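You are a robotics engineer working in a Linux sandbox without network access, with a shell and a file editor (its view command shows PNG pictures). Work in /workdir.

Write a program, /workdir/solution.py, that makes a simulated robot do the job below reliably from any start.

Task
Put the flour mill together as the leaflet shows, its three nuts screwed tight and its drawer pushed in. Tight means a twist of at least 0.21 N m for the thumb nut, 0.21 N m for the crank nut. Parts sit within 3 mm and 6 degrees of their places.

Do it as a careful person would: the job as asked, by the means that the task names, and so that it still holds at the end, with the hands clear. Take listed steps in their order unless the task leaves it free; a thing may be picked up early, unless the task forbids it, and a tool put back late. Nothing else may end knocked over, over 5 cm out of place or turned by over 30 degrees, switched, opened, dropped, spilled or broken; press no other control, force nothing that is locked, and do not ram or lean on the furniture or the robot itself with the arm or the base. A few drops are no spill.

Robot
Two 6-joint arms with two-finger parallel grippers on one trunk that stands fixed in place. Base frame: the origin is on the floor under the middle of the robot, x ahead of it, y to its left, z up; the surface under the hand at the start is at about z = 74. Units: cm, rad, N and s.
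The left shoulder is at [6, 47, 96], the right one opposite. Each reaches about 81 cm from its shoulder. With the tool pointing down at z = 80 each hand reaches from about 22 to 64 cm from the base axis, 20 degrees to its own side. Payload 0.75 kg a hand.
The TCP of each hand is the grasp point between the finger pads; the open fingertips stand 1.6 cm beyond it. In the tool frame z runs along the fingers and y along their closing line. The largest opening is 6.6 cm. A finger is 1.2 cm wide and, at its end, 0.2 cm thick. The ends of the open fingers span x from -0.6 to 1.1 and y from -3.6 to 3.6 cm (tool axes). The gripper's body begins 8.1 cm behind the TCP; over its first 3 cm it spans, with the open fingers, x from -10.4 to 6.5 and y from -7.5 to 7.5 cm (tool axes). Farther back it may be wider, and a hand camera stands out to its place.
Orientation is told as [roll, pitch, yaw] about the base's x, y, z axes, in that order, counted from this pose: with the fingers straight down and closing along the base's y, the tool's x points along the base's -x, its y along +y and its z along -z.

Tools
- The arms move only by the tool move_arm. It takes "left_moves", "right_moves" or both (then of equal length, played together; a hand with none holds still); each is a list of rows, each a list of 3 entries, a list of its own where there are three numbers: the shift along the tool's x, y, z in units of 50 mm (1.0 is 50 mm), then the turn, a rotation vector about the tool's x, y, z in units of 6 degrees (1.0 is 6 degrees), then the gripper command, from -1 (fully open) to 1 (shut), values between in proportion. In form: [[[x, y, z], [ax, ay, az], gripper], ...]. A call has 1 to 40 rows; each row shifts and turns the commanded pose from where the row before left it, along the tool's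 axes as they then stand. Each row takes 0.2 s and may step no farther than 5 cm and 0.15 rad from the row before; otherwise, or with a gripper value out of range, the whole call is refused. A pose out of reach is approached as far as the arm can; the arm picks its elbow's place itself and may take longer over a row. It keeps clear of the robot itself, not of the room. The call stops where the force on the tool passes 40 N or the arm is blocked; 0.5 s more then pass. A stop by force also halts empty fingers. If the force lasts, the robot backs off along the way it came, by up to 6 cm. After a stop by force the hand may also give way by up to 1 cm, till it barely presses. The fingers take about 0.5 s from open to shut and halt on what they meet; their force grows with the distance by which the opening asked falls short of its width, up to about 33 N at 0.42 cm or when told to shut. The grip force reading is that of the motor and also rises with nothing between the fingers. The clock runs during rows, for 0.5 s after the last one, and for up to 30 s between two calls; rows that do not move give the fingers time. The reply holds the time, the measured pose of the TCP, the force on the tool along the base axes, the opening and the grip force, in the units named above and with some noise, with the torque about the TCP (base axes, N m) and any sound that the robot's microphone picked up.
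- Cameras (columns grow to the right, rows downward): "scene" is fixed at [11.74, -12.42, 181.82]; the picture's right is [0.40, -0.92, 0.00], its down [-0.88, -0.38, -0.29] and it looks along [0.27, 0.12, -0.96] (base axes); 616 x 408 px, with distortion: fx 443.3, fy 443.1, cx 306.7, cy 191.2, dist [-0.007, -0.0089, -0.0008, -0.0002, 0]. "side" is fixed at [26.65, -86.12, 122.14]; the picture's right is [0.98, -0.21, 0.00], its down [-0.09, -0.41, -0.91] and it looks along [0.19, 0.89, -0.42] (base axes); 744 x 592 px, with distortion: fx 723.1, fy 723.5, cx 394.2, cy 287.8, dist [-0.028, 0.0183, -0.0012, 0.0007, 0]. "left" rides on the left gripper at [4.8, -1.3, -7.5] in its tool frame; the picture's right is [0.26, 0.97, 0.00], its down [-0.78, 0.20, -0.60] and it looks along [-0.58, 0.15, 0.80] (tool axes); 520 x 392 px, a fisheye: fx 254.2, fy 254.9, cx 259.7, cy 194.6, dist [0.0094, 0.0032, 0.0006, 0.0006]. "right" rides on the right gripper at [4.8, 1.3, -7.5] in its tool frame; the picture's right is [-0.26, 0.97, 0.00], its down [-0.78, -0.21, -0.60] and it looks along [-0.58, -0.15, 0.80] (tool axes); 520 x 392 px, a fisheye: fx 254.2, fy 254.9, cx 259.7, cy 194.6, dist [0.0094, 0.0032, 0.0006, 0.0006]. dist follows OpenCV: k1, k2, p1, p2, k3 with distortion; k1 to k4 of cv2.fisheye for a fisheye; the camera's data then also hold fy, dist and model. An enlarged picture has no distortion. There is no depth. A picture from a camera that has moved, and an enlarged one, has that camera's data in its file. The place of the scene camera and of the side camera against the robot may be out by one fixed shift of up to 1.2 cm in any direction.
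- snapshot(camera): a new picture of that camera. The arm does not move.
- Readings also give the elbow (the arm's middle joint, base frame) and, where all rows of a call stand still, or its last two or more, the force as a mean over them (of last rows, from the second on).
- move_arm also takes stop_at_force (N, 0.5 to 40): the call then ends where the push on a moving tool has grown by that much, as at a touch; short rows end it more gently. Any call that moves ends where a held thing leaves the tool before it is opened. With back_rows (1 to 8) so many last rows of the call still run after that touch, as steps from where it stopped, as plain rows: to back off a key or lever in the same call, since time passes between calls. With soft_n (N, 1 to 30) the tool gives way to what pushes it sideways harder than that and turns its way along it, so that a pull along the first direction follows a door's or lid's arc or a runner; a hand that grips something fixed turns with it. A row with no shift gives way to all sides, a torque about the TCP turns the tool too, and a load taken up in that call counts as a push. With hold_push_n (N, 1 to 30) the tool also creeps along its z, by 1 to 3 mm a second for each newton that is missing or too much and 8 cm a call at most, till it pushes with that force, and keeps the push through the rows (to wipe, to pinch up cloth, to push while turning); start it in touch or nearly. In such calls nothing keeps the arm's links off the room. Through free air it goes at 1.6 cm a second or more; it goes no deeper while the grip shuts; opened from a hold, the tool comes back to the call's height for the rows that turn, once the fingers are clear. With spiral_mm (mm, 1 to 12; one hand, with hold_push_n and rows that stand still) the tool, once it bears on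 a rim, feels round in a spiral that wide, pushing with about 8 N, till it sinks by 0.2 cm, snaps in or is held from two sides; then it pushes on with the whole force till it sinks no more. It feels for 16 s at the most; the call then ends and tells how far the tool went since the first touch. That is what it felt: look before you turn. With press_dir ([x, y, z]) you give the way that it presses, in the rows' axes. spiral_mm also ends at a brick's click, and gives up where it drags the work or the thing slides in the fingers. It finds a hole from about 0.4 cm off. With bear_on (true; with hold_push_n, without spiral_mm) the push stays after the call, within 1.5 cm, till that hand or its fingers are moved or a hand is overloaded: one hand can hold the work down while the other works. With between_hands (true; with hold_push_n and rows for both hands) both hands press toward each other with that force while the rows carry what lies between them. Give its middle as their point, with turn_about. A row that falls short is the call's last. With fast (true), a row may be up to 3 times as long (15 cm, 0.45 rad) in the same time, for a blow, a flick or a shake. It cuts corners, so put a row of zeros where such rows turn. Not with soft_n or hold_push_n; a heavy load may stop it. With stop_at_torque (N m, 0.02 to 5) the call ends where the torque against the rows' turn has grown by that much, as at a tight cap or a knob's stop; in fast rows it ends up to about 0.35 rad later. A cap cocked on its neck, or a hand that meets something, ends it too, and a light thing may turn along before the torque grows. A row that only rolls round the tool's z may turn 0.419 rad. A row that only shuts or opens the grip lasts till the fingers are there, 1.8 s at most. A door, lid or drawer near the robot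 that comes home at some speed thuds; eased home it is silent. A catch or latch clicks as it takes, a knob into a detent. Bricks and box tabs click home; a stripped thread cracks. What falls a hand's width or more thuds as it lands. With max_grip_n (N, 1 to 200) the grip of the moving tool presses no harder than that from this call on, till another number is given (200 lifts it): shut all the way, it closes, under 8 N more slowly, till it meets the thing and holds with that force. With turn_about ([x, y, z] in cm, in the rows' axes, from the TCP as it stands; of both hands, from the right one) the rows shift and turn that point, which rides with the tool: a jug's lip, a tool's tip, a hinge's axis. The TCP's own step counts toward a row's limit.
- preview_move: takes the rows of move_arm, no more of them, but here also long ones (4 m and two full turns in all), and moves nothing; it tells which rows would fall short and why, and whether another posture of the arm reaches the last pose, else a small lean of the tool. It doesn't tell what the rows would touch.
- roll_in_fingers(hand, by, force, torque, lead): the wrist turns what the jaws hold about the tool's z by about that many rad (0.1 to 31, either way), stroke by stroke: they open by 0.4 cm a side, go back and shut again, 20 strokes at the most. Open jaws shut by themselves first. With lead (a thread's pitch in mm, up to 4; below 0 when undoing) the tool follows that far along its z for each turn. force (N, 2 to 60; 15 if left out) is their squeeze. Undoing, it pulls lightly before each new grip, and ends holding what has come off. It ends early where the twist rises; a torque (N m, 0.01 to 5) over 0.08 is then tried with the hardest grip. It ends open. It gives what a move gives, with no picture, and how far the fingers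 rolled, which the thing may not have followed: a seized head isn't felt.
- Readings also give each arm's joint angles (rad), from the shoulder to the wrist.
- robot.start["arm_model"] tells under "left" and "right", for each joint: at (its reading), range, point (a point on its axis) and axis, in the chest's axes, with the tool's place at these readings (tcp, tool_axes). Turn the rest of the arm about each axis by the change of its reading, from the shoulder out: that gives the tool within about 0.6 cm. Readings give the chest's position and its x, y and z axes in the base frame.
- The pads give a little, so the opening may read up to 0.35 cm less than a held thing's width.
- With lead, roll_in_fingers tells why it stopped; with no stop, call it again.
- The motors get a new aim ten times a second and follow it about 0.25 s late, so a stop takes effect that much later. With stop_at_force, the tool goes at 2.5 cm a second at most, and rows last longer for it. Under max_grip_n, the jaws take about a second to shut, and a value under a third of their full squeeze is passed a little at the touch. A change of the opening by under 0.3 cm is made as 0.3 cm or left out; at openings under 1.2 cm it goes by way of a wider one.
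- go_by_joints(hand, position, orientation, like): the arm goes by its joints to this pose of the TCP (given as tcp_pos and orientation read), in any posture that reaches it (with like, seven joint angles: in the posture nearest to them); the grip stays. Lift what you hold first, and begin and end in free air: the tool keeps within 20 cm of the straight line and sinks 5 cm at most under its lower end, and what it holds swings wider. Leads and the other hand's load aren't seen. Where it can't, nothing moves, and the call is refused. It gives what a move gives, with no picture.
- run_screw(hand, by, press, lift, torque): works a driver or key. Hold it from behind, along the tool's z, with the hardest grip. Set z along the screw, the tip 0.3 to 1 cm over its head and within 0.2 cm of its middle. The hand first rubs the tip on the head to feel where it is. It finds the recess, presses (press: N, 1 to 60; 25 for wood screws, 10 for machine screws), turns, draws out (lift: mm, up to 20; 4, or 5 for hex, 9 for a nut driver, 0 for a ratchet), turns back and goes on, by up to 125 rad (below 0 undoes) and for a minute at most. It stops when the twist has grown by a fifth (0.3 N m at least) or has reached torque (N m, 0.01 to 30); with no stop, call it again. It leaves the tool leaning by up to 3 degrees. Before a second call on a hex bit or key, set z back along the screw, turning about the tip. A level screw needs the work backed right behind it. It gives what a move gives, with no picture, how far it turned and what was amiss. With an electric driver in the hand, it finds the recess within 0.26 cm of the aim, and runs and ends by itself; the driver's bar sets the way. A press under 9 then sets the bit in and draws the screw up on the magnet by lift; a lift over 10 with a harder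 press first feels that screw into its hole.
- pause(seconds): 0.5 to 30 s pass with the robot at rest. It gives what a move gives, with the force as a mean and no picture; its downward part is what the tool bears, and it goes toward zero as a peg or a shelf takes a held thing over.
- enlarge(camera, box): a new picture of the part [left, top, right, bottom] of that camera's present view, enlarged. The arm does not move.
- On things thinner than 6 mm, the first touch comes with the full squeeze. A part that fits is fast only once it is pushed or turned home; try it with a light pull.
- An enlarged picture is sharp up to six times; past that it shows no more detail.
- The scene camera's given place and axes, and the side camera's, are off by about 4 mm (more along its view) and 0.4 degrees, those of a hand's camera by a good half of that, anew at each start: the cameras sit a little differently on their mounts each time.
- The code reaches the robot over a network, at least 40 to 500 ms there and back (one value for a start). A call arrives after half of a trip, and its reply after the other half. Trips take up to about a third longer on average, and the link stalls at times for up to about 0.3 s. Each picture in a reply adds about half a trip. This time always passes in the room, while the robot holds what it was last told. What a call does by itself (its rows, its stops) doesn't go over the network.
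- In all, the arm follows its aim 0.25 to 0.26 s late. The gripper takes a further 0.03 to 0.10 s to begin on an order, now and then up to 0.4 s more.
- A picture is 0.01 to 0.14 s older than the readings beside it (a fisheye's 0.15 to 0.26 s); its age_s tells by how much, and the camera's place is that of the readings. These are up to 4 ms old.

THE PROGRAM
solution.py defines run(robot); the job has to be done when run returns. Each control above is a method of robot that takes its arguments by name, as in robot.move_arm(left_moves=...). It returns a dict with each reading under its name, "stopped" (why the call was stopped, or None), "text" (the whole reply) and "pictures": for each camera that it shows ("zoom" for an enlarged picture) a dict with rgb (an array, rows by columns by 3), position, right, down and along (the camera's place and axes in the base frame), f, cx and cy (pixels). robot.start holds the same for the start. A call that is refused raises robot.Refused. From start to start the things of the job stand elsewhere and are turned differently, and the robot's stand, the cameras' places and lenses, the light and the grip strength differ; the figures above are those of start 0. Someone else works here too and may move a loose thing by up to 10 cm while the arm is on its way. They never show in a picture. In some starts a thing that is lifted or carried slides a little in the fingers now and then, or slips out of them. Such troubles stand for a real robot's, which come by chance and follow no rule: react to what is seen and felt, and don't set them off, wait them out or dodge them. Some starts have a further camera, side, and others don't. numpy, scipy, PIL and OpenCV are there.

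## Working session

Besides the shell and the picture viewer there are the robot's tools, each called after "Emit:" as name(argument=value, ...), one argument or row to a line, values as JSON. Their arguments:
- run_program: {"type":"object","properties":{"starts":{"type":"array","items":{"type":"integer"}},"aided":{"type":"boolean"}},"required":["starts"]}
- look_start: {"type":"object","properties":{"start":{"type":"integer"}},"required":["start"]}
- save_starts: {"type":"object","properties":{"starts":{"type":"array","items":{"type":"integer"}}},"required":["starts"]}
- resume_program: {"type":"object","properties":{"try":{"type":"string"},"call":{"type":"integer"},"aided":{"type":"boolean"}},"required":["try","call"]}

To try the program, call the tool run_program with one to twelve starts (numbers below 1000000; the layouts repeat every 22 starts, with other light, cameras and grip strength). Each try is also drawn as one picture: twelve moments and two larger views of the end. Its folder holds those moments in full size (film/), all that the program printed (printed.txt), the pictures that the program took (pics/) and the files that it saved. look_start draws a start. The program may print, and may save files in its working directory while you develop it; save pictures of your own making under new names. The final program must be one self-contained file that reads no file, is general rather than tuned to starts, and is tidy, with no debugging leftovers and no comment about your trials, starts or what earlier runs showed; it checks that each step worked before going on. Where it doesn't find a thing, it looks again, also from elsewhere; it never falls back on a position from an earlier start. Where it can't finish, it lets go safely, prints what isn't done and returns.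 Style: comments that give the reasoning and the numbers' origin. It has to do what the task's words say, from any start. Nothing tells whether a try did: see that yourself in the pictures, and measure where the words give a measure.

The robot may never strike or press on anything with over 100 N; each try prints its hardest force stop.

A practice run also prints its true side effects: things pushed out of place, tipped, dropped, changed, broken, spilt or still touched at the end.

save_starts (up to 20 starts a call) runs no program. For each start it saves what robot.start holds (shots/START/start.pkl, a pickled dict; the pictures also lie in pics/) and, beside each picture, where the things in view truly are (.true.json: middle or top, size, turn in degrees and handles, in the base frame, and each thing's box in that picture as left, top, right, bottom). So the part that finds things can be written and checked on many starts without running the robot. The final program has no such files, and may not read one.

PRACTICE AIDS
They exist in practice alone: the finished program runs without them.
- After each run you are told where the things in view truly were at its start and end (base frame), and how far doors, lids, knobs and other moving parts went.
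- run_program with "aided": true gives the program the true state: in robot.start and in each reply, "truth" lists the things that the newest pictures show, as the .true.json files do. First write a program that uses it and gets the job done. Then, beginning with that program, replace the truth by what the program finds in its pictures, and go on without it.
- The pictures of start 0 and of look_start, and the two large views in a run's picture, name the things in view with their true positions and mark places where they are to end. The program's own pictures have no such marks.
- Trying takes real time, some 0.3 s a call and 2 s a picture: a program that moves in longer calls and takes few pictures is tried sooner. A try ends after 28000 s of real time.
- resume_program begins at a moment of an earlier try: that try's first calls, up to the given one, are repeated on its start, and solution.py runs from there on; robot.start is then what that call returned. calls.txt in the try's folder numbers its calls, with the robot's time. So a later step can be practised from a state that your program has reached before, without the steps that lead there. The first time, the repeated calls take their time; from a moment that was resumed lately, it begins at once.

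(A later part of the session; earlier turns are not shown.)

```bash
cd /workdir; cat src/90_job.py; cat src/87_crank.py
```

```text
# ---------------------------------------------------------------------------
# The job
# ---------------------------------------------------------------------------

# The leaflet's steps. seat: the part's foot in the base's axes, from the heights of what lies under it;
# gates: how far above that it meets the tip of a stud, a shoulder or a hole; low: where the hand lets go.
# lead: how far before the first gate its way begins; the drawer's is short, or the hand would meet the shelf.
Step = collections.namedtuple("Step", "name kind seat gates low lead", defaults=(0.0, 2.5))
STEPS = [
    Step("lower bushing", "bushing", (0, 0, 5.75), [1.05]),
    Step("spindle", "spindle", (0, 0, 5.85), [1.8]),
    Step("cone burr", "burr", (0, 0, 8.2), [13.15, 2.45]),
    Step("burr housing", "housing", (0, 0, PLATE_TOP), [12.2]),
    Step("first spacer", "spacer", (STUD_X, 0, 7.56), [11.44]),
    Step("second spacer", "spacer", (-STUD_X, 0, 7.56), [11.44]),
    Step("hopper", "hopper", (0, 0, 10.72), [10.6, 0.68]),
    Step("bridge", "bridge", (0, 0, 16.36), [5.0, 2.64]),
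    Step("upper bushing", "bushing", (0, 0, 16.31), [5.04, 1.05]),
    Step("first thumb nut", "thumb nut", (-STUD_X, 0, 17.36), [1.64], 0.65),
    Step("second thumb nut", "thumb nut", (STUD_X, 0, 17.36), [1.64], 0.65),
    Step("crank", "crank", (0, 0, CRANK_FOOT), [3.05, 1.77]),
    Step("crank nut", "crank nut", (0, 0, 20.3), [1.05], 0.65),
    Step("drawer", "drawer", (0, -2.16, 1.2), [9.5], 4.2, 1.2),
]
TRIES = 6


class Fitting:
    """One step of the leaflet, with what is known about it from one try to the next."""

    def __init__(self, world, step):
        self.world, self.step = world, step
        self.thing = self.way = None
        self.on = False
        self.axes = pose(R=rot((math.pi / 2, 0, 0))) if step.kind == "drawer" else np.eye(4)
        self.fold = {"crank": 4, "crank nut": ROUND}.get(step.kind, KINDS[step.kind].fold)

    @property
    def seat(self):
        world, yaw = self.world, 0.0
        if self.step.kind == "spindle":  # its square is set so that either hand can bring the crank straight on
            left, right = (apply(inverse(world.base.pose), arm.shoulder) for arm in world.arms)
            yaw = np.angle(sum(np.exp(4j * math.atan2(y, x)) for x, y, _ in (left, right))) / 4
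        elif self.step.kind in ("burr", "crank"):
            yaw = yaw_of(world.all("spindle")[0].local)
        return flat(*self.step.seat, yaw)

    @property
    def course(self):
        """The pose at which the hand lets go, and the shift from there to where the way begins."""
        frame, step = self.world.base.pose @ self.seat, self.step
        out = (frame @ self.axes)[:3, 2]
        return shifted(frame, step.low * out), (step.gates[0] + step.lead - step.low) * out

    def choose(self):
        """Of two like parts, the one that is easier to bring; the one on this stud's side is preferred."""
        world = self.world
        loose = [thing for thing in world.all(self.step.kind) if thing.parent is None]
        if len(loose) == 1:
            return loose[0]
        there = both(world, loose[0], *self.course)

        def worth(thing):
            plan = best_plan(both(world, thing, thing.pose), there)
            aside = apply(inverse(world.base.pose), thing.pose[:3, 3])[0]
            return (plan.ease if plan else -20) + 0.01 * self.step.seat[0] * aside
        return max(loose, key=worth)

    def way_for(self, arm, turn):
        # The drawer has 0.4 cm of room above it; it is carried in at half of that.
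        seat = raised(spun(self.seat, turn), 0.2 * (self.step.kind == "drawer"))
        return Way(self.world, arm, seat, self.axes, self.step.gates[0] + 0.15)

    def take_up(self):
        """Get the part into a hand, and onto its way."""
        world, thing, gate = self.world, self.thing, self.step.gates[0]
        if thing.parent in world.arms and not self.way.is_open(self.step.low, gate + self.step.lead):
            self.way = None
            lay_by(world, thing.parent)    # it has slid, and needs a new hold
        if thing.parent is world.base:    # it is stuck on its way
            here = both(world, thing, thing.pose, 0 * UP)
            plan = best_plan(here, here)
            if not plan:
                raise Trouble(f"no hand can get at the {thing.kind}")
            take(world, thing, plan, 0 * UP)
            now = yaw_of(inverse(world.base.pose @ self.seat) @ thing.pose)
            self.way = self.way_for(plan.arm, now - wrap(now, 2 * math.pi / self.fold))
            return
        if thing.parent is None:
            self.way = None
            self.way = self.way_for(*fetch(world, thing, *self.course, self.fold))
        self.way.approach(gate, self.step.lead)
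        if not self.way.is_open(self.step.low, gate + 1.0):
            raise Trouble(f"the {thing.kind} has slid in the fingers")

    def put_on(self):
        world, thing, step = self.world, self.thing, self.step
        self.take_up()
        way = self.way
        pass_gates(way, step.gates)
        if "nut" in step.kind:   # it stops where its thread takes
            way.sink(step.low - 0.1, 0.5, 3.0)
        else:
            work_down(way, step.low + 0.25, 1.5, 6.0)
            way.go(step.low - 0.1, push=2.0 * (step.low == 0))
        note('   seat', way.offset[:3], way.offset[3:] / DEG)
        if not let_go(world, way.arm, world.base):
            thing.known = False
            raise Trouble(f"the {thing.kind} is not seen in its place")
        self.check()

    def check(self):
        """The part is to sit within 3 mm and 6 degrees; once seen there, it is known to rest on its seat."""
        thing, step = self.thing, self.step
        x, y, height = apply(inverse(self.seat @ self.axes), thing.local[:3, 3])
        note('   check', step.name, round(x, 2), round(y, 2), round(height, 2), round(lean_of(thing.local) / DEG, 1), round(yaw_of(thing.local) / DEG))
        lean = lean_of(thing.local)     # on a crank that droops, it lifts the hub's middle
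        if math.hypot(x, y) > 0.5 or lean > 8 * DEG or height > step.low + (0.5 if step.low else 0.25 + 1.1 * lean):
            raise Trouble(f"the {thing.kind} is not home")
        place = apply(self.seat @ self.axes, (0, 0, height if step.low else 0))
        thing.reset(self.world.base, flat(*place, yaw_of(thing.local)), sigmas(0.03, (0.25, 0.25, 2)))
        if step.kind == "crank":
            seat_crank(self.world, thing, yaw_of(thing.local), 2)
        self.on = True

    def secure(self):
        world, thing, kind = self.world, self.thing, self.step.kind
        if kind == "thumb nut":
            tighten_thumb_nut(world, thing, self.seat)
        elif kind == "crank nut":
            tighten_crank_nut(world, thing, self.seat)
        elif kind == "drawer":
            push_drawer(world, thing, self.seat)
        if "nut" in kind:
            thing.local = self.seat
        if kind not in ("spindle", "crank"):     # these two go on turning
            world.absorb(thing)

    def sort_out(self):
        """After a mishap: get the hands free of the work, and learn where the part is now."""
        thing, way, gate = self.thing, self.way, self.step.gates[0]
        free_hands(self.world, way and way.arm)
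        if way and way.arm.held and norm(way.offset[:2]) < 3.5 and way.height < gate + 1.0:
            way.aside = np.zeros(3)
            way.go(gate + 1.5)
        if way and not thing.known and not self.on:
            self.seek_on_way()

    def seek_on_way(self):
        """A part that left the fingers over its place has slid down to its seat, or to one of its gates."""
        world, thing, way = self.world, self.thing, self.way
        for name in (way.arm.side, "side", "scene"):
            for height in [self.step.low] + self.step.gates if name in world.cameras else []:
                thing.reset(world.base, way.seat @ self.axes @ pose(height * UP) @ inverse(self.axes), SLID[0])
                picture = world.close_up(name, thing, border=2.0)
                world.see(picture, world.base, PUSHED[:1])
                if world.see(picture, thing, SLID[1:]) and thing.support > 0.45:
                    thing.known = True
                    return
        thing.hang_on(None)
        thing.fell = True

    def attempt(self):
        find_all(self.world)
        if not self.thing or self.thing.parent is None:
            self.thing = self.choose()
        if not self.on and self.thing.parent is self.world.base:
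            with contextlib.suppress(Trouble):
                self.check()
        if not self.on:
            self.put_on()
        self.secure()


def holds_still(world, arm):
    """Whatever keeps the fingers apart is still between them, however it has slid."""
    arm.grip(0)
    if arm.gap < 0.15:
        return False
    world.look(arm.side, arm.held, [(2.5 ** 2) * slip for slip in map(arm.held.wander, slips(arm))], 2.0)
    return True


def get_clear(world, arm):
    """Open an empty hand, and draw it back from whatever it is near."""
    if arm.opening == 0:
        arm.grip(arm.gap + 1.5)
    if Space(world, arm).hand_room(arm.pose, arm.q, arm.gap) < 1.0:
        arm.follow(arm.line(raised(backed(arm.pose, 3.0), 0.5), 0.6), free=False)


def free_hands(world, busy=None):
    """Set down what is still in a hand, other than the busy one, and draw the empty hands clear."""
    for arm in world.arms:
        if arm.held and not holds_still(world, arm):
            arm.held.hang_on(None)
            arm.held.known, arm.held.fell, arm.held = False, True, None
        if not arm.held:
            get_clear(world, arm)
    for arm in world.arms:
        if arm.held and arm is not busy:
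            lay_by(world, arm)


def keep_at(name, attempt, sort_out):
    for left in range(TRIES - 1, -1, -1):
        try:
            if left < TRIES - 1:
                sort_out()
            return attempt()
        except Trouble as trouble:
            if not left:
                raise
            print(f"{name}: {trouble}; trying again")


def prepare(world):
    """Fold the arms away, out of the cameras' view, and learn how the hands' cameras sit."""
    for arm in world.arms:
        arm.rest()
        arm.follow(joint_line(arm.q, arm.need(rest_pose(arm))))     # up and outward, over everything
        world.set_camera(arm)


def leave(world):
    """Set down whatever is still in a hand, and take the hands away."""
    with contextlib.suppress(Trouble):
        free_hands(world)
    for arm in world.arms:
        with contextlib.suppress(Trouble):
            if not arm.held:
                park(world, arm)


def run(robot):
    world, to_do = World(robot), list(STEPS)

    def all_clear():
        free_hands(world)
        find_all(world)

    try:
        prepare(world)
        keep_at("kit", lambda: (find_all(world), get_bearings(world)), all_clear)
        try:
            keep_at("base", lambda: place_base(world), all_clear)
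        except Trouble as trouble:     # the job may still be done where it stands
            print(f"base: {trouble}; it stays where it is")
            all_clear()
        while to_do:
            note('#####', to_do[0].name, world)
            fitting = Fitting(world, to_do[0])
            keep_at(to_do[0].name, fitting.attempt, fitting.sort_out)
            to_do.pop(0)
        keep_at("crank", lambda: turn_crank(world, world.all("crank")[0], 0.0, 2.5 * DEG), all_clear)
        print("The mill is put together.")
    except Trouble as trouble:
        print(f"Stopped: {trouble}. Not done: {', '.join(step.name for step in to_do) or 'aligning the crank'}.")
    leave(world)
# ---------------------------------------------------------------------------
# The crank by its knob, and the drawer's last push
# ---------------------------------------------------------------------------

KNOB_HOLDS = pinches((CRANK_ARM, 0, 4.0), 2.6, (35, 42, 25))


def arc(first, last, step=SWING_STEP):
    return np.linspace(first, last, int(abs(last - first) / step) + 2)


def crank_at(world, angle):
    return world.base.pose @ flat(0, 0, CRANK_FOOT, angle)


def knob_strokes(world, arm, crank, goal):
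    """For each hold on the knob, how far it takes the crank toward the goal: (merit, hold, angles)."""
    space, now = Space(world, arm, without=(crank, world.other(arm))), yaw_of(crank.local)
    short = wrap(goal - now)
    for hold, whole in itertools.product(KNOB_HOLDS, (short, short - math.copysign(2 * math.pi, short))):
        start = crank_at(world, now) @ hold.hand
        eases, angles = [ease(space, [start, backed(start, HOVER)], hold.opening)], [now]
        if eases[0] is None:
            continue
        for angle in arc(now, now + whole)[1:]:
            T = crank_at(world, angle) @ hold.hand
            eases.append(ease(space, [T, backed(T, 3.0)], hold.opening))
            if eases[-1] is None or eases[-1] < -2.5:
                break
            angles.append(angle)
        left = abs(now + whole - angles[-1])
        if len(angles) > 1:
            yield min(eases[:len(angles)]) - hold.toll - 2 * left - 3 * (left > 0.01), hold, angles


def grip_knob(world, arm, crank, hold):
    park(world, world.other(arm))
    reach_for(world, arm, crank, hold)
    shut_on(arm, crank, hold.width)


def seat_crank(world, crank, angle, doubt):
    """Till its nut is tight, the crank droops by up to 4 degrees on the square."""
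    crank.reset(world.base, flat(0, 0, CRANK_FOOT, angle), sigmas(0.05, (1.0, 3.0, doubt)))


def lead_crank(world, arm, crank, hand, first, last):
    """The burr drags and the arm is soft, so the hand is led on by as much as it stays behind."""
    angles = arc(first, last, 0.1)[1:]
    for _ in range(3):
        arm.follow([arm.need(crank_at(world, angle) @ hand) for angle in angles], free=False)
        x, y, _ = apply(inverse(world.base.pose) @ arm.pose @ inverse(hand), (CRANK_ARM, 0, 4.0))
        behind = wrap(last - math.atan2(y, x))
        note('      behind', behind / DEG)
        if abs(behind) < 1.0 * DEG:
            break
        angles = angles[-1] + np.clip(behind, -0.1, 0.1) * np.array([0.5, 0.9])
    arm.relax()
    world.base.loosen(PUSHED[0] / 3)
    seat_crank(world, crank, last - behind, 2)


def turn_crank(world, crank, goal, within):
    """Swing the crank to this angle in the base's axes; the hand turns with it, so that nothing slips."""
    for _ in range(6):
        if abs(wrap(goal - yaw_of(crank.local))) < within:
            return
        strokes = [(stroke, arm) for arm in world.arms for stroke in knob_strokes(world, arm, crank, goal)]
        if not strokes:
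            break
        (_, hold, angles), arm = max(strokes, key=lambda pair: pair[0][0])
        note('   crank', arm.side, round(angles[0] / DEG), round(angles[-1] / DEG))
        grip_knob(world, arm, crank, hold)
        lead_crank(world, arm, crank, hold.hand, angles[0] + wrap(yaw_of(crank.local) - angles[0]), angles[-1])
        withdraw(arm, hold.opening)
        survey(world, arm)
        confirm(world, arm, crank)
    raise Trouble("the crank cannot be turned to its place")


def holding_plans(world, nut, holder):
    """How this hand can hold the knob while the other turns the nut: (merit, holder, the crank's angle, hold)."""
    crank, = world.all("crank")
    # The crank lies along the bridge, toward the holder; best where it is also to end.
    angle = 0.0 if apply(inverse(world.base.pose), holder.shoulder)[0] > 0 else math.pi
    arm = world.other(holder)
    space = Space(world, holder, (crank, arm))
    for hold in KNOB_HOLDS:
        # The soft arm gives way by about 2 cm under the nut's twist.
        poses = [crank_at(world, angle - give) @ hold.hand for give in (0, 2 / CRANK_ARM)]
        worth = ease(space, poses + [backed(poses[0], HOVER)], hold.opening)
        if worth is not None and worth > -1.5:
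            clouds = [body_cloud(holder, holder.need(T), hold.width) for T in poses]
            swing = best_swing(world, arm, nut, (crank, holder), clouds + [apply(crank_at(world, angle), crank.cloud)])
            if swing:
                yield swing.merit + worth - hold.toll - 0.3 * angle, holder, angle, hold


def tighten_crank_nut(world, nut, seat):
    """The spindle would turn with the nut, so the other hand holds the crank meanwhile."""
    crank, = world.all("crank")
    plans = [plan for holder in world.arms for plan in holding_plans(world, nut, holder)]
    if not plans:
        raise Trouble("no hand can hold the crank while the other turns its nut")
    _, holder, angle, hold = max(plans, key=lambda plan: plan[0])
    turn_crank(world, crank, angle, 6 * DEG)
    grip_knob(world, holder, crank, hold)
    try:
        lead_crank(world, holder, crank, hold.hand, angle + wrap(yaw_of(crank.local) - angle), angle)
        arm, given = world.other(holder), holder.need(crank_at(world, angle - 2 / CRANK_ARM) @ hold.hand)
        swing = best_swing(world, arm, nut, also=[body_cloud(holder, given, hold.width)])
        if not swing:
            raise Trouble("there is no room to turn the crank nut")
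        screw_down(world, arm, nut, seat, swing)
        park(world, arm)
    finally:
        withdraw(holder, hold.opening)
        seat_crank(world, crank, yaw_of(crank.local), 6)
    confirm(world, holder, crank)


def push_drawer(world, drawer, seat):
    """Push the drawer home, with a fingertip on its front at either side of the knob."""
    plans = []
    for arm, tilt in itertools.product(world.arms, (42, 35, 48)):
        R = tool_axes(math.pi / 2, tilt * DEG)
        hand = pose((0, -3.81, 2.5) - R @ (FINGER[-1][1], 0, TIP), R)
        poses = [drawer.pose @ shifted(hand, (0, -1.0, 0)), world.base.pose @ seat @ shifted(hand, (0, -0.5, 0))]
        worth = ease(Space(world, arm, without=(drawer, world.other(arm))), poses, 4.0)
        if worth is not None:
            plans.append((worth - 0.1 * norm(arm.pose[:3, 3] - poses[0][:3, 3]), arm, hand))
    if not plans:
        raise Trouble("no hand can push the drawer")
    _, arm, hand = max(plans, key=lambda plan: plan[0])
    park(world, world.other(arm))
    reach_for(world, arm, drawer, Hold(shifted(hand, (0, -1.0, 0)), 2.5, 0.0))
    inward = world.base.pose[:3, 1]
    for push in (2.0, 5.0, 9.0):     # the mill itself slides at about 15 N
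        home = world.base.pose @ seat @ hand
        arm.follow(arm.line(shifted(home, 0.2 * inward), 0.35), False, push * inward, PAD)
        arm.follow(arm.line(shifted(home, -2.0 * inward), 0.6), free=False)
        drawer.reset(world.base, seat, sigmas((0.08, 0.1, 0.02), 0.3))
        picture = world.close_up(arm.side, drawer, border=2.0)
        world.see(picture, world.base, PUSHED[:1])
        seen = world.see(picture, drawer, (sigmas((0.1, 0.4, 0.02), 1), sigmas((0.1, 1.5, 0.05), 1)))
        note('   drawer', push, seen, drawer.local[:3, 3] - seat[:3, 3])
        if seen and drawer.local[1, 3] > seat[1, 3] - 0.2:
            return
    raise Trouble("the drawer does not go home")
```

```bash
cd /workdir; cat src/80_hands.py; cat src/82_plan.py
```

```text
# ---------------------------------------------------------------------------
# Taking a part, and putting it in its place
# ---------------------------------------------------------------------------

# By how much a part may have moved unseen, a little or much: in the fingers, or over the table.
SLID = (sigmas(0.12, 2), sigmas(0.5, 8))
PUSHED = (sigmas((0.3, 0.3, 0.01), (0.05, 0.05, 4)), sigmas((1.5, 1.5, 0.01), (0.05, 0.05, 15)))
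TUMBLED = sigmas(0.6, 12)      # a part that has fallen may lean on something
LIFT = 3.0 * UP      # frees a part from its peg or hole on the board


def slips(arm):
    """The ways in which a held part may have slid: most readily it sinks, or pivots about the line between the pads."""
    A = adjoint(inverse(arm.held.local) @ pose(PAD))
    pivoted = A @ np.diag(sigmas((0.1, 0.03, 0.1), (1.5, 8, 1.5)) ** 2) @ A.T
    return SLID[0], sigmas((0.1, 0.1, 1.2), 2), pivoted, SLID[1]


def survey(world, arm, within=34):
    """The hand camera's whole view. The things in it tell where the hand truly is."""
    picture = world.shoot(arm.side)
    near = [t for t in world.things if t.known and t.parent is None and norm(t.pose[:3, 3] - arm.pose[:3, 3]) < within]
    return picture, {t: world.see(picture, t, PUSHED[:1]) for t in sorted(near, key=lambda t: -t.mesh.radius)}


def inspect(world, arm, thing, border=0.8):
    """Have a close look at a thing that is not in the hand; if it is on the mill, at the mill first."""
    picture = world.close_up(arm.side, thing, border=border)
    if thing.parent is None:
        return world.see(picture, thing, PUSHED + (TUMBLED,) * thing.fell)
    world.see(picture, world.base, PUSHED[:1])
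    return world.see(picture, thing, SLID)


def confirm(world, arm, thing, border=0.8, may_hide=False):
    seen = inspect(world, arm, thing, border)
    if seen is False or seen is None and not may_hide:
        thing.known = False
        thing.not_at.append(thing.pose)
        raise Trouble(f"the {thing.kind} is not where it was")


def close_in(arm, goal, within=0.1):
    for _ in range(4):
        way = arm.miss(goal, PAD)[:3]
        if norm(way) < within:
            break
        arm.inch(way, PAD)


def reach_for(world, arm, thing, hold):
    """Bring the open fingers around a thing."""
    arm.grip(hold.opening)
    travel(world, arm, backed(thing.pose @ hold.hand, HOVER))
    survey(world, arm)
    confirm(world, arm, thing, 1.5, may_hide=True)
    goal = thing.pose @ hold.hand
    if Space(world, arm, (thing,)).hand_room(goal, arm.need(goal), hold.opening, low=1.0) < 0.15:
        raise Trouble(f"the {thing.kind} is nearer to its neighbours than it was")
    arm.follow(arm.line(backed(goal, 2.0)))
    confirm(world, arm, thing)
    arm.follow(arm.line(backed(thing.pose @ hold.hand, 0.6), 0.5))
    close_in(arm, thing.pose @ hold.hand)


def has_width(arm, width):
    """The pads give, so the opening may read up to 0.35 cm less than the width."""
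    return -0.38 < arm.gap - width < 0.3


def shut_on(arm, thing, width):
    opening = arm.opening
    arm.grip(0)
    if not has_width(arm, width):
        arm.grip(opening)
        raise Trouble(f"the fingers missed the {thing.kind}")


def pick(world, arm, thing, hold, lift=LIFT):
    reach_for(world, arm, thing, hold)
    shut_on(arm, thing, hold.width)
    thing.hang_on(arm)
    thing.loosen(SLID[0])
    arm.held, thing.not_at = thing, []
    arm.follow(arm.line(shifted(arm.pose, lift), 0.6), free=False)
    if not world.look(arm.side, thing, slips(arm)):
        raise Trouble(f"the {thing.kind} is not seen in the hand")


def withdraw(arm, opening):
    arm.grip(opening)
    arm.follow(arm.line(backed(arm.pose, 3.0), 0.6), free=False)


def let_go(world, arm, parent):
    """Open the fingers and draw them back; True if the part is then seen."""
    thing, arm.held = arm.held, None
    thing.hang_on(parent)
    thing.loosen(SLID[0])
    withdraw(arm, arm.gap + 1.6)
    return inspect(world, arm, thing)


class Way:
    """The straight way on which a held part comes to its seat, a pose in the base's axes.

    Heights are counted from the seat along the z of `axes`, which is up for all but the drawer.
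    Above the height `clear` the part is in free air.
    """

    def __init__(self, world, arm, seat, axes, clear):
        self.world, self.arm, self.held, self.seat, self.axes, self.clear = world, arm, arm.held, seat, axes, clear
        self.aside = np.zeros(3)

    @property
    def frame(self):
        return self.world.base.pose @ self.seat @ self.axes

    def part_at(self, height, aside=0.0):
        x, y, turn = self.aside + aside
        return self.frame @ flat(x, y, height, turn) @ inverse(self.axes)

    def hand_at(self, height, aside=0.0):
        return self.part_at(height, aside) @ inverse(self.held.local)

    @property
    def offset(self):
        return untwist(inverse(self.part_at(0) @ self.axes) @ self.held.pose @ self.axes)

    @property
    def height(self):
        return self.offset[2]

    def is_open(self, *heights):
        """Whether the hand, as it holds the part now, can be at these heights."""
        space = Space(self.world, self.arm)
        poses = [self.hand_at(height) for height in heights]
        path = [self.arm.angles_for(T, 0.05) for T in poses]
        return all(q is not None and space.hand_room(T, q, self.arm.gap, low=1.0) > 0.3 for T, q in zip(poses, path))

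    def along(self, path, free=False, push=0.0):
        self.arm.follow(path, free, -push * self.frame[:3, 2], self.held.local[:3, 3])

    def go(self, height, push=0.0):
        self.along(self.arm.line(self.hand_at(height), 0.6), height > self.clear and not push, push)

    def inch(self, height):
        if norm(self.offset[3:]) > 1.0 * DEG:  # shifts alone let the hand's tilt drift
            return self.go(height)
        self.arm.inch(self.part_at(height)[:3, 3] - self.held.pose[:3, 3], self.held.local[:3, 3], height > self.clear)

    def sink(self, low, step, most):
        """Lower the part to this height, pushing with up to `most` N; False where it is held up."""
        push = 0.0
        while self.height > low + 0.1:
            before = self.height
            goal = max(before - step, low - 0.15)
            if push or before - goal > 0.5:
                self.go(goal, push=push)
            else:
                self.inch(goal)
            note('      sink %.2f -> %.2f push %.0f' % (before, goal, push), self.offset[:3], self.offset[3:] / DEG, self.arm.reply[self.arm.side + "_ft_force"])
            if norm(self.offset[:2]) > 1.0:
                raise Trouble(f"the {self.held.kind} is forced off its way")
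            share = (before - self.height) / (before - goal)
            if share < 0.3 and push >= most:
                return False
            push = push + 1.5 if share < 0.3 else max(0.0, push - 3.0) if share > 0.9 else push
        return True

    def wiggle(self, reach, turn):
        """Rub the part about on what holds it up; True if it has sunk."""
        before, t = self.height, np.linspace(0, 2 * math.pi, 25)[1:]
        asides = np.c_[reach * np.sin(3 * t), reach * np.sin(4 * t), turn * np.sin(2 * t)]
        self.along([self.arm.need(self.hand_at(before - 0.1, aside)) for aside in asides], push=2.0)
        note('      wiggle', self.offset[:3], self.offset[3:] / DEG)
        return self.height < before - 0.2

    def sight(self, gate):
        """Look at the held part and at the mill, near where they meet."""
        world, held = self.world, self.held
        spots = np.concatenate([apply(held.pose, held.cloud[::5]),
                                apply(self.part_at(gate), block((-1, 1), (-1, 1), (-1, 0)))])
        picture = world.shoot(self.arm.side, spots, 0.6)
        held.loosen(sigmas(0.02, 0.3))
        if not world.see(picture, held, slips(self.arm)):
            raise Trouble(f"the {held.kind} is not seen in the hand")
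        world.see(picture, world.base, PUSHED[:1])
        for thing in world.all("spindle"):
            if thing.parent is world.base:
                world.see(picture, thing)

    def approach(self, gate, lead):
        """Come from anywhere to 1 cm before the first narrow place."""
        world, arm = self.world, self.arm
        travel(world, arm, self.hand_at(gate + lead))
        if survey(world, arm)[1].get(world.base) is False:
            confirm(world, arm, world.base)
        self.sight(gate)
        self.go(gate + 1.0)


# Where a part is held up again and again, the aim is moved about by a little (cm, cm, rad).
DITHER = [(0, 0, 0), (0.07, 0, 0.05), (-0.07, 0, -0.05), (0, 0.07, 0), (0, -0.07, 0.09), (0.14, 0, -0.09),
          (-0.14, 0, 0), (0, 0.14, 0.05), (0, -0.14, -0.05)]


def edge_down(way, gate):
    """Look from just above a narrow place, and close in on it."""
    way.sight(gate)
    for _ in range(2):
        if way.height > gate + 0.4:
            way.inch(max(way.height - 0.35, gate + 0.2))
            note('      over', way.offset[:3], way.offset[3:] / DEG)


def work_down(way, low, step, most):
    """Lower the part to this height. Where it is held up: wiggle it, or lift it, look and try again."""
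    for aside in DITHER:
        if way.sink(low, step, most) or way.wiggle(0.15, 0.07) and way.sink(low, step, most):
            way.aside = np.zeros(3)
            return
        stop, way.aside = way.height, np.array(aside)
        note('   blocked at', stop)
        way.go(stop + 1.2)
        way.go(stop + 0.8)
        edge_down(way, stop)
    raise Trouble(f"the {way.held.kind} does not go on")


def pass_gates(way, gates):
    """Bring the part through its gates, the heights at which its foot meets a narrow place."""
    for gate in gates:
        if way.height > gate - 0.3:
            note('  gate', gate)
            work_down(way, gate + 0.9, 1.5, 6.0)
            edge_down(way, gate)
            work_down(way, gate - 0.3, 0.3, 1.5)
# ---------------------------------------------------------------------------
# Which arm, and which hold
# ---------------------------------------------------------------------------

Plan = collections.namedtuple("Plan", "ease arm hold here there")   # here, there: the part's turns
MIDDLE = (36, 0)     # both arms reach this spot with room to turn the hand


def best_plan(here, there):
    """From each arm's options at two places, the best way from the one to the other, or None."""
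    plans = [Plan(here[arm][hold][0] + there[arm][hold][0], arm, hold, here[arm][hold][1], there[arm][hold][1])
             for arm in here for hold in here[arm] if hold in there[arm]]
    return max(plans, key=lambda plan: plan.ease, default=None)


def spaces(world, *without):
    """Each arm's space once the other arm is parked."""
    return {arm: Space(world, arm, (world.other(arm), *without)) for arm in world.arms}


def both(world, thing, T, clear=LIFT, fold=None, without=(), makeshift=False):
    return {arm: options(space, thing, T, holds_of(thing.kind, makeshift), clear, fold)
            for arm, space in spaces(world, thing, *without).items()}


def ways_to_take(world, thing, without=()):
    """The options where the part is now; makeshift ones only if it has toppled, or if the mill bars all others."""
    if not is_toppled(thing.pose):
        here = both(world, thing, thing.pose, without=without)
        if any(here.values()) or any(both(world, thing, thing.pose, without=world.loose()).values()):
            return here
    return both(world, thing, thing.pose, without=without, makeshift=True)


def take(world, thing, plan, lift=LIFT):
    park(world, world.other(plan.arm))
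    thing.relabel(plan.here)
    note('  take', thing.kind, plan.arm.side, plan.hold, round(plan.ease, 2), round(plan.here / DEG), round(plan.there / DEG))
    pick(world, plan.arm, thing, plan.hold, lift)


def free_places(world, thing, near, keep_off=(), lying=False):
    """Poses on the bare table with room for the fingers, the nearest to a spot first."""
    others = [apply(t.pose, t.cloud) for t in world.things if t.known and t is not thing] + list(keep_off)
    taken = cKDTree(np.concatenate([*others, world.fence])[:, :2])
    poses = attitudes(thing, (45 if lying else 22.5) * DEG, not lying, lying)
    for spot in sorted(itertools.product(np.arange(28, 58, 3.0), np.arange(-51, 43, 3.0)),
                       key=lambda spot: math.dist(spot, near[:2])):
        for T in (shifted(T, (*spot, TABLE)) for T in poses):
            points = apply(T, thing.cloud[::4])[:, :2]
            if world.on_table(points) and taken.query(points, distance_upper_bound=3)[0].min() > 2.0:
                yield T


def put_down(world, arm, place):
    """Set the held part on the table, feeling for it."""
    thing, way = arm.held, Way(world, arm, inverse(world.base.pose) @ place, pose(R=place[:3, :3].T), 0.5)
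    travel(world, arm, way.hand_at(2.0))
    survey(world, arm)
    world.look(arm.side, thing, slips(arm))
    way.go(0.7)
    way.sink(-0.6, 0.3, 0.0)
    thing.fell = is_toppled(place) or lean_of(inverse(place) @ thing.pose) > 5 * DEG
    let_go(world, arm, None)
    turn = rot((0, 0, yaw_of(thing.pose @ inverse(place))))
    thing.reset(None, pose((*thing.pose[:2, 3], place[2, 3]), turn @ place[:3, :3]), np.zeros(6))
    thing.loosen(PUSHED[0])
    confirm(world, arm, thing)


def best_relay(world, thing, near, there=None, keep_off=(), lying=False):
    """The best way to a free place near a spot, from which the part can go on with one of the options `there`.

    Returns (the ease of the worse half, the first half's plan, the place), or None.
    """
    here, room, found = ways_to_take(world, thing), spaces(world, thing), []

    def plan_via(place, end):
        return {arm: options(room[arm], thing, place, end[arm], LIFT) for arm in world.arms}

    places = free_places(world, thing, near, keep_off, lying) if any(here.values()) else ()
    for place in itertools.islice(places, 48 if lying else None):     # there is no end of ways to lie
        second = best_plan(plan_via(place, there), there) if there else Plan(0.0, *[None] * 4)
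        first = second and best_plan(here, plan_via(place, here))
        if first:
            found.append((first.ease + second.ease, min(first.ease, second.ease), first, place))
            if len(found) >= (8 if lying or max(choice[1] for choice in found) > -2 else 30):
                break
    return max(found, key=lambda choice: choice[0])[1:] if found else None


def relay(world, thing, found):
    """Carry out what best_relay has found; False if that is nothing."""
    if found:
        _, plan, place = found
        note('  aside', thing.kind, place[:2, 3], round(yaw_of(place) / DEG), round(lean_of(place) / DEG))
        take(world, thing, plan)
        put_down(world, plan.arm, spun(place, plan.there))
    return bool(found)


def disc(x, y, radius):
    return np.concatenate([at_height(circle(r, x, y), TABLE) for r in np.arange(1, radius, 2)])


def neighbours(world, thing, points, within=np.inf):
    """The other loose parts, by their distance from some points."""
    tree = cKDTree(points)
    apart = {t: tree.query(apply(t.pose, t.cloud))[0].min() for t in world.loose() if t is not thing}
    return [t for t in sorted(apart, key=apart.get) if apart[t] < within]


def set_aside(world, thing, keep_off=(), depth=2):
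    """Move a part, if possible not into the middle; or else a neighbour that hems it in. False if neither can be done."""
    near = thing.pose[:3, 3]
    return (relay(world, thing, best_relay(world, thing, near, keep_off=[*keep_off, disc(*MIDDLE, 10)])
                  or best_relay(world, thing, near, keep_off=keep_off))
            or make_room(world, thing, keep_off, depth))


def make_room(world, thing, keep_off=(), depth=2):
    """Where its neighbours keep the hands from a part, move the nearest of them. False if that cannot help."""
    def count(*without):
        return sum(map(len, ways_to_take(world, thing, without).values()))

    near, now = neighbours(world, thing, apply(thing.pose, thing.cloud))[:3], count()
    keep_off = [disc(*apply(thing.pose, thing.mesh.middle)[:2], 12), *keep_off]
    return any(count(*others) > now and set_aside(world, others[0], keep_off, depth - 1)
               for others in ([[t] for t in near] + [near[:2], near] if depth else ()))


def clear_middle(world, thing):
    """Make room in which the part can go from hand to hand. False if there is nothing to move."""
    return any(set_aside(world, other, [disc(*MIDDLE, 14)]) for other in neighbours(world, thing, [(*MIDDLE, TABLE)], 12))


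def bring_nearer(world, thing, there, count, lying=False):
    """One move toward a place from which the part can go on; `count` such moves have gone before."""
    def anywhere_else():     # it may take two relays
        return relay(world, thing, best_relay(world, thing, MIDDLE, None, [apply(thing.pose, thing.cloud)], lying))

    in_reach = any(ways_to_take(world, thing).values())
    if not (in_reach and (relay(world, thing, best_relay(world, thing, MIDDLE, there, lying=lying))
                          or count % 3 and clear_middle(world, thing) or anywhere_else() or clear_middle(world, thing))
            or make_room(world, thing)):
        raise Trouble(f"no hand can get at the {thing.kind}")


def stand_up(world, thing):
    """Set a part that has toppled on its foot; if need be, by way of another of its sides."""
    for count in range(4):
        if is_toppled(thing.pose) and not relay(world, thing, best_relay(world, thing, MIDDLE)):
            upright = both(world, thing, flat(*MIDDLE, TABLE), fold=ROUND, without=world.things, makeshift=True)
            bring_nearer(world, thing, upright, count, lying=True)


def fetch(world, thing, goal, clear, fold=None):
    """Pick the part up in a hold that also suits its goal. Returns the arm, and the part's turn there.

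    A part that lies the wrong way, or by the wrong arm, is first set down elsewhere.
    """
    if thing.kind != "spindle":     # which is too slender to stand on the table
        stand_up(world, thing)
    lying = is_toppled(thing.pose)
    there = both(world, thing, goal, clear, fold, makeshift=lying)
    if not any(there.values()):
        raise Trouble(f"no hand can reach the {thing.kind}'s place")
    for count in range(9):
        plan = best_plan(ways_to_take(world, thing), there)
        if not plan:
            bring_nearer(world, thing, there, count, lying)
            continue
        easier = plan.ease < -2.7 and count < 2 and best_relay(world, thing, MIDDLE, there, lying=lying)
        if not (easier and easier[0] >= plan.ease + 1 and relay(world, thing, easier)):
            take(world, thing, plan)
            return plan.arm, plan.there
    raise Trouble(f"no hand can take the {thing.kind} to its place")


def lay_by(world, arm):
    """Set the held part down at the nearest place that the hand can get to as it holds it."""
    thing, space = arm.held, Space(world, arm)
    for lying in (False, True):
        for place, turn in itertools.product(free_places(world, thing, MIDDLE, lying=lying), turns(KINDS[thing.kind].fold)):
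            hand = spun(place, turn) @ inverse(thing.local)
            if (ease(space, [hand, backed(hand, 3.0), raised(hand, 2.0)], min(arm.gap + 1.6, WIDEST)) or -9) > -1.5:
                return put_down(world, arm, spun(place, turn))
    raise Trouble(f"there is no place to set the {thing.kind} down")
```

```bash
cd /workdir; cat src/50_arm.py; cat src/70_paths.py
```

```text
# ---------------------------------------------------------------------------
# An arm. Its angles here are: waist (azimuth), upper arm (from the vertical),
# elbow's bend, forearm's roll, wrist's bend and the tool's roll.
# ---------------------------------------------------------------------------

# Links, the upper arm's crook and the joints' ranges are those of robot.start["arm_model"].
LINKS, CROOK = np.array([30.585, 30.0, 19.973]), 0.197
# Elbow and wrist keep a little bent: stretched out they could not take up the sag.
LEAST = np.array([-2.9, -1.5, 0.25, -2.9, 0.25, -2.95])
MOST = np.array([2.9, 1.38, 2.8, 2.9, 2.13, 2.95])
# A joint stops short of its aim by its sag and its friction (rad, and rad per N m of weight).
SAG = np.array([0, 2.03, 1.65, 8.0, 2.0, 0]) / 1000
STICK = np.array([2.5, 4.6, 3.5, 2.3, 3.0, 2.3]) / 1000
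STICK_BY_LOAD = np.array([0, 1.0, 0.55, 0, 0, 0]) / 1000
STIFFNESS = np.array([43, 265, 227, 10.4, 37, 10.4])       # N m per rad, from how the tool yields
# The hidden error: joint offsets, flex under weight, link lengths, shoulder, tool, and a rest
# that changes with the posture.
HIDDEN = np.concatenate([np.array([1.2, 0.8, 0.8, 2.5, 2.5, 3.0]) * DEG, [0.0005, 0.002, 0.005], [0.15, 0.15],
                         sigmas(0.4, 0.3), sigmas(0.04, 0.12), sigmas(0.07, 0.15)])


LATTICE = np.array(list(itertools.product(range(-3, 4), repeat=3)), float)


def turn_y(a):
    c, s = math.cos(a), math.sin(a)
    return np.array([[c, 0, s], [0, 1, 0], [-s, 0, c]])


def turn_z(a):
    c, s = math.cos(a), math.sin(a)
    return np.array([[c, -s, 0], [s, c, 0], [0, 0, 1]])


def chain(q, links=LINKS):
    """Seen from the shoulder: the tool's pose, and a point on each joint and its axis."""
    waist = turn_z(q[0])
    forearm = waist @ turn_y(q[1] + q[2])
    rolled = forearm @ turn_z(q[3])
    R = rolled @ turn_y(q[4]) @ turn_z(q[5])
    elbow = links[0] * (waist @ turn_y(q[1]))[:, 2]
    wrist = elbow + links[1] * forearm[:, 2]
    return (pose(wrist + links[2] * R[:, 2], R), np.array([0 * UP, 0 * UP, elbow, wrist, wrist, wrist]),
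            np.array([UP, waist[:, 1], waist[:, 1], forearm[:, 2], rolled[:, 1], R[:, 2]]))


def unchain(T, links=LINKS):
    """The angles for a pose seen from the shoulder, and how far it lies out of reach."""
    x, y, z = T[:3, 3] - links[2] * T[:3, 2]
    span = math.sqrt(x * x + y * y + z * z)
    bend = math.acos(min(1.0, max(-1.0, (span ** 2 - links[0] ** 2 - links[1] ** 2) / (2 * links[0] * links[1]))))
    upper = math.atan2(math.hypot(x, y), z) - math.atan2(links[1] * math.sin(bend), links[0] + links[1] * math.cos(bend))
    waist = math.atan2(y, x)
    R = (turn_z(waist) @ turn_y(upper + bend)).T @ T[:3, :3]
    q = [waist, upper, bend, math.atan2(R[1, 2], R[0, 2]), math.atan2(math.hypot(R[0, 2], R[1, 2]), R[2, 2]),
         math.atan2(R[2, 1], -R[2, 0])]
    return np.array(q), max(0.0, span - links[0] - links[1])


def joint_slopes(q, point=(0, 0, 0)):
    """How each joint moves a point of the tool and turns the tool, in the room's axes."""
    T, points, axes = chain(q)
    return np.concatenate([np.cross(axes, apply(T, point) - points).T, axes.T])


def weight_torques(q):
    """N m on each joint from upper arm, forearm and hand, taken as three point masses (kg)."""
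    T, points, axes = chain(q)
    torques = np.zeros(6)
    for mass, place, n in ((0.93, 0.74 * points[2], 2), (1.14, 0.47 * points[2] + 0.53 * points[3], 4),
                           (0.96, apply(T, (-2, 0, -10)), 6)):
        lever = place - points[:n]
        torques[:n] += 0.0981 * mass * (lever[:, 0] * axes[:n, 1] - lever[:, 1] * axes[:n, 0])
    return torques


def play(q):
    """The least and the most by which the commands can lead the joints without moving them."""
    torques = weight_torques(q)
    friction = STICK + STICK_BY_LOAD * np.abs(torques)
    return -SAG * torques - friction, -SAG * torques + friction


def link_mesh(q):
    """Upper arm and forearm as square beams, seen from the shoulder."""
    _, points, axes = chain(q)
    mesh = Mesh()
    for a, b in ((points[1], points[2]), (points[2], points[3])):
        across = np.array([axes[1], np.cross(unit(b - a), axes[1])])
        mesh.hull([end + 4 * np.array(corner) @ across for end in (a, b + 4 * unit(b - a))
                   for corner in itertools.product((-1, 1), repeat=2)])
    return mesh


class Arm:
    """Knows where its tool truly is, and drives it there in spite of sag and friction."""

    def __init__(self, robot, belief, side):
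        self.robot, self.belief, self.side = robot, belief, side
        self.sign = 1 if side == "left" else -1
        self.shoulder = np.array([6.0, 47.0 * self.sign, 96.0])
        self.hidden = np.zeros(len(HIDDEN))
        self.index = belief.add(self, HIDDEN)
        self.q = None
        self.take(robot.start)
        self.aim = self.q.copy()          # the angles that the motors aim at, as far as they can be told
        self.opening = WIDEST
        self.held = None
        self.moving = False
        self.palm = palm_mesh(-1.3 * self.sign)
        self.palm_cloud = self.palm.cloud(0.8)

    # --- what is known

    def take(self, reply):
        self.reply = reply
        self.gap = reply[self.side + "_finger_gap"]
        self.read(pose(reply[self.side + "_tcp_pos"], from_rpy(reply[self.side + "_orientation"])))

    def read(self, told):
        q = unchain(shifted(told, -self.shoulder))[0]
        if self.q is not None:  # the farther the arm goes, the less of the unexplained error stays
            keep = math.exp(-norm(q - self.q) ** 1.5 / 0.5)
            rest, cov = self.index[-6:], self.belief.cov
            self.hidden[-6:] *= keep
            cov[rest] *= keep
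            cov[:, rest] *= keep
            cov[rest, rest] += (1 - keep ** 2) * HIDDEN[-6:] ** 2
        self.q, self._pose = q, None

    def nudge(self, change):
        self.hidden += change
        self._pose = None

    def loosen(self, spread):
        self.belief.cov[self.index[-6:], self.index[-6:]] += np.square(spread)

    def _errors(self, q):
        h = self.hidden
        bent = h[:6].copy()
        bent[[1, 2, 4]] += h[6:9] * (weight_torques(q)[[1, 2, 4]] - (9, 5, 0))
        return bent, LINKS + (h[9], h[10], 0), pose(self.shoulder) @ twist(h[11:17]), twist(h[17:23] + h[23:])

    def pose_at(self, q):
        bent, links, shoulder, tool = self._errors(q)
        return shoulder @ chain(q + bent, links)[0] @ tool

    @property
    def pose(self):
        if self._pose is None:
            self._pose = self.pose_at(self.q)
        return self._pose

    def slopes(self):
        T, points, _ = chain(self.q + self.hidden[:6])
        back = T[:3, :3].T
        joints = np.kron(np.eye(2), back) @ joint_slopes(self.q + self.hidden[:6])
        links = np.pad(back @ unit([points[2], points[3] - points[2]]).T, ((0, 3), (0, 0)))
        J = np.zeros((6, len(self.belief.cov)))
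        J[:, self.index] = np.hstack([joints, joints[:, [1, 2, 4]] * (weight_torques(self.q)[[1, 2, 4]] - (9, 5, 0)),
                                      links, adjoint(inverse(T)), np.eye(6), np.eye(6)])
        return J

    def angles_for(self, T, slack=0.0):
        """The readings at which the tool truly has this pose, or None if they are out of range."""
        q = unchain(shifted(T, -self.shoulder))[0]
        bent, links, shoulder, tool = self._errors(q)
        q, beyond = unchain(inverse(shoulder) @ T @ inverse(tool), links)
        q = q - self._errors(q - bent)[0]
        return None if beyond or (q < LEAST - slack).any() or (q > MOST + slack).any() else q

    def need(self, T):
        q = self.angles_for(T, np.array([0.09, 0.09, 0.17, 0.09, 0.14, 0.09]))
        if q is None:
            raise Trouble(f"a pose is out of the {self.side} arm's reach")
        return q

    # --- moving

    def row(self, shift=(0, 0, 0), turn=(0, 0, 0)):
        return [[float(v) / 5 for v in shift], [float(v) / (6 * DEG) for v in turn],
                float(np.clip(1 - 2 * self.opening / WIDEST, -1, 1))]

    def rows_to(self, aims):
        rows, here = [], chain(self.aim)[0]
        for aim in aims:
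            goal = chain(aim)[0]
            whole = untwist(inverse(here) @ goal)
            for left in range(int(max(norm(whole[:3]) / 4.8, norm(whole[3:]) / 0.145)) + 1, 0, -1):
                step = between(here, goal, 1 / left)
                rows.append(self.row(*untwist(inverse(here) @ step).reshape(2, 3)))
                here = step
        self.aim = np.array(aims[-1])
        return rows

    def aims_for(self, path):
        """The commands that bring the joints along these angles; a joint that is to stay keeps its own."""
        aims, aim, before = [], self.aim, self.q
        for q in path:
            least, most = play(q)
            aim, before = np.where(q > before, q + most, np.where(q < before, q + least, aim)), q
            aims.append(aim)
        return aims

    def send(self, rows, **options):
        self.moving = True
        for first in range(0, len(rows), 40):
            self.take(self.robot.move_arm(**{self.side + "_moves": rows[first:first + 40]}, **options))
            why = self.reply["stopped"]
            if why:
                self.rest()
                raise Trouble(f"the {self.side} arm was stopped: {why}")

    def settle(self):
        """A picture is up to 0.26 s older than its readings, so the arm has to have stood for that long."""
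        if self.moving:
            self.moving = False
            self.take(self.robot.pause(seconds=0.5))
            self.loosen(sigmas(0.02, 0.05))

    def learn(self, before, expected, share):
        """In free air, joints that end elsewhere than expected tell where their motors truly aim."""
        self.aim = self.aim + share * (expected != before) * (self.q - expected)
        self.aim = np.clip(self.aim, *(self.q + edge for edge in play(self.q)))

    def follow(self, path, free=True, push=None, point=(0, 0, 0)):
        """Go along a list of angles, and push with this force (N, in the room's axes) at a point of the tool."""
        before, aims = self.q, self.aims_for(path)
        if push is not None:
            aims = [aim + push @ joint_slopes(q, point)[:3] / 100 / STIFFNESS for aim, q in zip(aims, path)]
        self.send(self.rows_to(aims))
        if free:
            self.learn(before, path[-1], 0.9)

    def relax(self):
        """Take the push off, so that the hand does not spring forward as it opens."""
        self.send(self.rows_to([np.clip(self.aim, *(self.q + edge for edge in play(self.q)))]))

    def rest(self):
        """Command the pose at which the arm stands, after a call that left its command unknown."""
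        self.aim = self.q + np.mean(play(self.q), 0)
        T = shifted(chain(self.aim)[0], self.shoulder)
        a = self.aim * (-self.sign, 1, 1, -self.sign, 1, -self.sign)
        self.take(self.robot.go_by_joints(hand=self.side, position=T[:3, 3].tolist(), orientation=to_rpy(T),
                                          like=[a[0], a[1] - CROOK, 0.0, a[2] + CROOK, a[3], a[4], a[5]]))

    def line(self, goal, step=1.0, start=None):
        """The angles along the straight way to a pose, `step` cm to a row."""
        start = self.pose if start is None else start
        whole = untwist(inverse(start) @ goal)
        n = int(max(norm(whole[:3]) / step, norm(whole[3:]) / (0.05 * step))) + 1
        return [self.need(between(start, goal, k / n)) for k in range(1, n + 1)]

    def miss(self, goal, point):
        """How far a point of the tool, and the tool's axes, are from the goal; in the room's axes."""
        return np.concatenate([apply(goal, point) - apply(self.pose, point),
                               rot_vector(goal[:3, :3] @ self.pose[:3, :3].T)])

    def shift_rows(self, steps):
        """Rows that shift the command by these steps in the room, and do not turn it."""
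        T = chain(self.aim)[0]
        self.aim = unchain(shifted(T, np.sum(steps, 0)))[0]
        return [self.row(step @ T[:3, :3]) for step in np.asarray(steps, float)]

    def inch(self, way, point, free=True):
        """Move a point of the tool a short way, to about 0.3 mm.

        The robot takes turns of the tool in steps of 0.01 rad, which throws the joints off by a
        millimetre or two. So this only shifts the command, by what the joints' friction calls for.
        Returns how far the point has stayed behind.
        """
        before, start = self.q, apply(self.pose, point)
        least, most = play(before)
        J = joint_slopes(before, point)[:3]
        by_shift = np.linalg.inv(joint_slopes(self.aim))[:, :3]
        best = np.array(way, float)
        for reach in (0.25, 0.12, 0.06, 0.03, 0.012):
            trials = best + reach * LATTICE
            aims = self.aim + trials @ by_shift.T
            ends = np.clip(before, aims - most, aims - least)
            cost = (np.square(((ends - before) @ J.T - way) * (1, 1, 0.35)).sum(1)
                    + 0.002 * np.square(trials - way).sum(1))
            best, expected = trials[cost.argmin()], ends[cost.argmin()]
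        n = int(norm(best) / 0.4) + 1
        self.send(self.shift_rows([best / n] * n))
        if free:
            self.learn(before, expected, 0.6)
        return start + J @ (expected - before) - apply(self.pose, point)

    def grip(self, opening, **options):
        self.opening = min(opening, WIDEST)
        self.send([self.row()] * 2, **options)
# ---------------------------------------------------------------------------
# Keeping clear
# ---------------------------------------------------------------------------

def link_spine(arm, q):
    """Points along forearm and wrist; the links lie within LINK_RADIUS of them."""
    T, points, _ = chain(q)
    return arm.shoulder + np.concatenate([np.linspace(points[2], points[3], 9), [apply(T, (0, 0, -17))]])


LINK_RADIUS = 4.2
BALL = unit([v for v in itertools.product((-1, 0, 1), repeat=3) if any(v)])


def off_shelf(points):
    """Half a centimetre is allowed for the error of its measures."""
    return float(np.hypot(np.maximum(points[:, 0] - SHELF_X, 0), np.maximum(points[:, 2] - SHELF_Z, 0)).min()) - 0.5


def body_cloud(arm, q, gap):
    T = arm.pose_at(q)
    return np.concatenate([apply(T, arm.palm_cloud), apply(T, finger_cloud(round(gap, 1))),
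                           (link_spine(arm, q)[:, None] + LINK_RADIUS * BALL).reshape(-1, 3)])


class Space:
    """What one arm must keep clear of, as things stand now."""

    def __init__(self, world, arm, without=(), also=()):
        self.arm = arm
        clouds = [apply(t.pose, t.cloud) for t in world.things if t.known and t.parent is not arm and t not in without]
        other = world.other(arm)
        if other not in without:
            clouds.append(body_cloud(other, other.q, other.gap))
        self.tree = cKDTree(np.concatenate([*clouds, *also, world.fence, [(0, 0, 0)]]))

    def room(self, points, most=4.0):
        return min(most, float(self.tree.query(points, distance_upper_bound=most)[0].min()))

    def hand_room(self, T, q, gap, load=None, most=4.0, low=0.0):
        """The least distance from the arm, and from its load (points in the tool's axes), to anything.

        Fingertips that are meant to go near what a part stands on are counted as `low` higher.
        """
        body = apply(T, self.arm.palm_cloud)
        fingers = finger_cloud(round(gap, 1))
        rest = apply(T, fingers) + np.outer(np.clip(1 + fingers[:, 2] / 1.5, 0, 1), low * UP)
        if load is not None:
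            rest = np.concatenate([rest, apply(T, load)])
        hand, spine = np.concatenate([body, rest]), link_spine(self.arm, q)
        return min(self.room(hand, most), body[:, 2].min() - TABLE, 2 * (rest[:, 2].min() - TABLE) + 0.5, off_shelf(hand),
                   min(self.room(spine, most + LINK_RADIUS), off_shelf(spine)) - LINK_RADIUS)


def joint_line(a, b):
    """Angles from a to b, in rows that move the tool by 3 cm and 0.13 rad at most."""
    J = joint_slopes((a + b) / 2) @ (b - a)
    n = int(max(norm(J[:3]) / 3.0, norm(J[3:]) / 0.13, np.abs(b - a).max() / 0.13)) + 1
    return list(np.linspace(a, b, n + 1)[1:])


def ways_out(arm, space, T, gap, load):
    """Straight ways up, or back along the fingers and up, that lose no room: (length, list of angles)."""
    first = arm.angles_for(T, 0.15)
    if first is None:
        first = arm.q
    least = space.hand_room(T, first, gap, load)
    ways = [(0.0, [first], least)]
    inward = unit((arm.shoulder - T[:3, 3]) * (1, 1, 0))
    for direction, after in ((UP, UP), (UP, unit(UP + inward)), (-T[:3, 2], UP), (-T[:3, 2], unit(UP + inward))):
        path, here = [first], T
        for k in range(1, 15):
            here = shifted(here, 2.0 * (direction if k <= 3 else after))
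            q = arm.angles_for(here, 0.05)
            room = space.hand_room(here, q, gap, load) if q is not None else -1
            if room < min(least - 0.25, 1.5) or room < 0.15:
                break
            path = path + [q]
            if k % 2 == 0 or k == 1:
                ways.append((2.0 * k, path, room))
    return ways


def route(world, arm, goal):
    """Angles that lead the arm and its load to the goal with room to spare."""
    space = Space(world, arm)
    load = apply(arm.held.local, arm.held.cloud) if arm.held else None
    arm.need(goal)
    outs, ins = (ways_out(arm, space, T, arm.gap, load) for T in (arm.pose, goal))
    pairs = sorted(itertools.product(outs, ins), key=lambda pair: pair[0][0] + pair[1][0])

    def clear(path, least):
        order = sorted(range(len(path)), key=lambda k: abs(k - len(path) / 2) % 4)
        return all(space.hand_room(arm.pose_at(path[k]), path[k], arm.gap, load, least + 0.1) >= least for k in order)

    for least, over in ((2.0, False), (2.0, True), (1.0, False), (1.0, True), (0.4, False)):
        for (_, out, room_a), (_, into, room_b) in pairs:
            if min(room_a, room_b) < least:
                continue
            middle = joint_line(out[-1], into[-1])
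            if over:  # by way of a posture that is drawn in and up
                via = (out[-1] + into[-1]) / 2 + (0, -0.5, 0.15, 0, 0, 0)
                middle = joint_line(out[-1], via) + joint_line(via, into[-1])
            if clear(middle, least):
                return out[1:] + middle + into[-2::-1]
    raise Trouble(f"no clear way for the {arm.side} arm")


def travel(world, arm, goal):
    """Go to a pose in free air; the last stretch is slowed, so that the arm ends as in a short move."""
    path = route(world, arm, goal)
    before = path[-2] if len(path) > 1 else arm.q
    arm.follow(path[:-1] + [before + share * (path[-1] - before) for share in (0.55, 0.85, 1)])


def rest_pose(arm):
    """Drawn in at the arm's own side: clear of the other arm, and of the scene camera's view of the table."""
    return pose((23, 50 * arm.sign, 108), tool_axes(0.2 * arm.sign, 0))


def park(world, *arms):
    for arm in sorted(arms, key=lambda arm: -arm.pose[2, 3]):
        if norm(arm.pose[:3, 3] - rest_pose(arm)[:3, 3]) > 4:
            travel(world, arm, rest_pose(arm))
```

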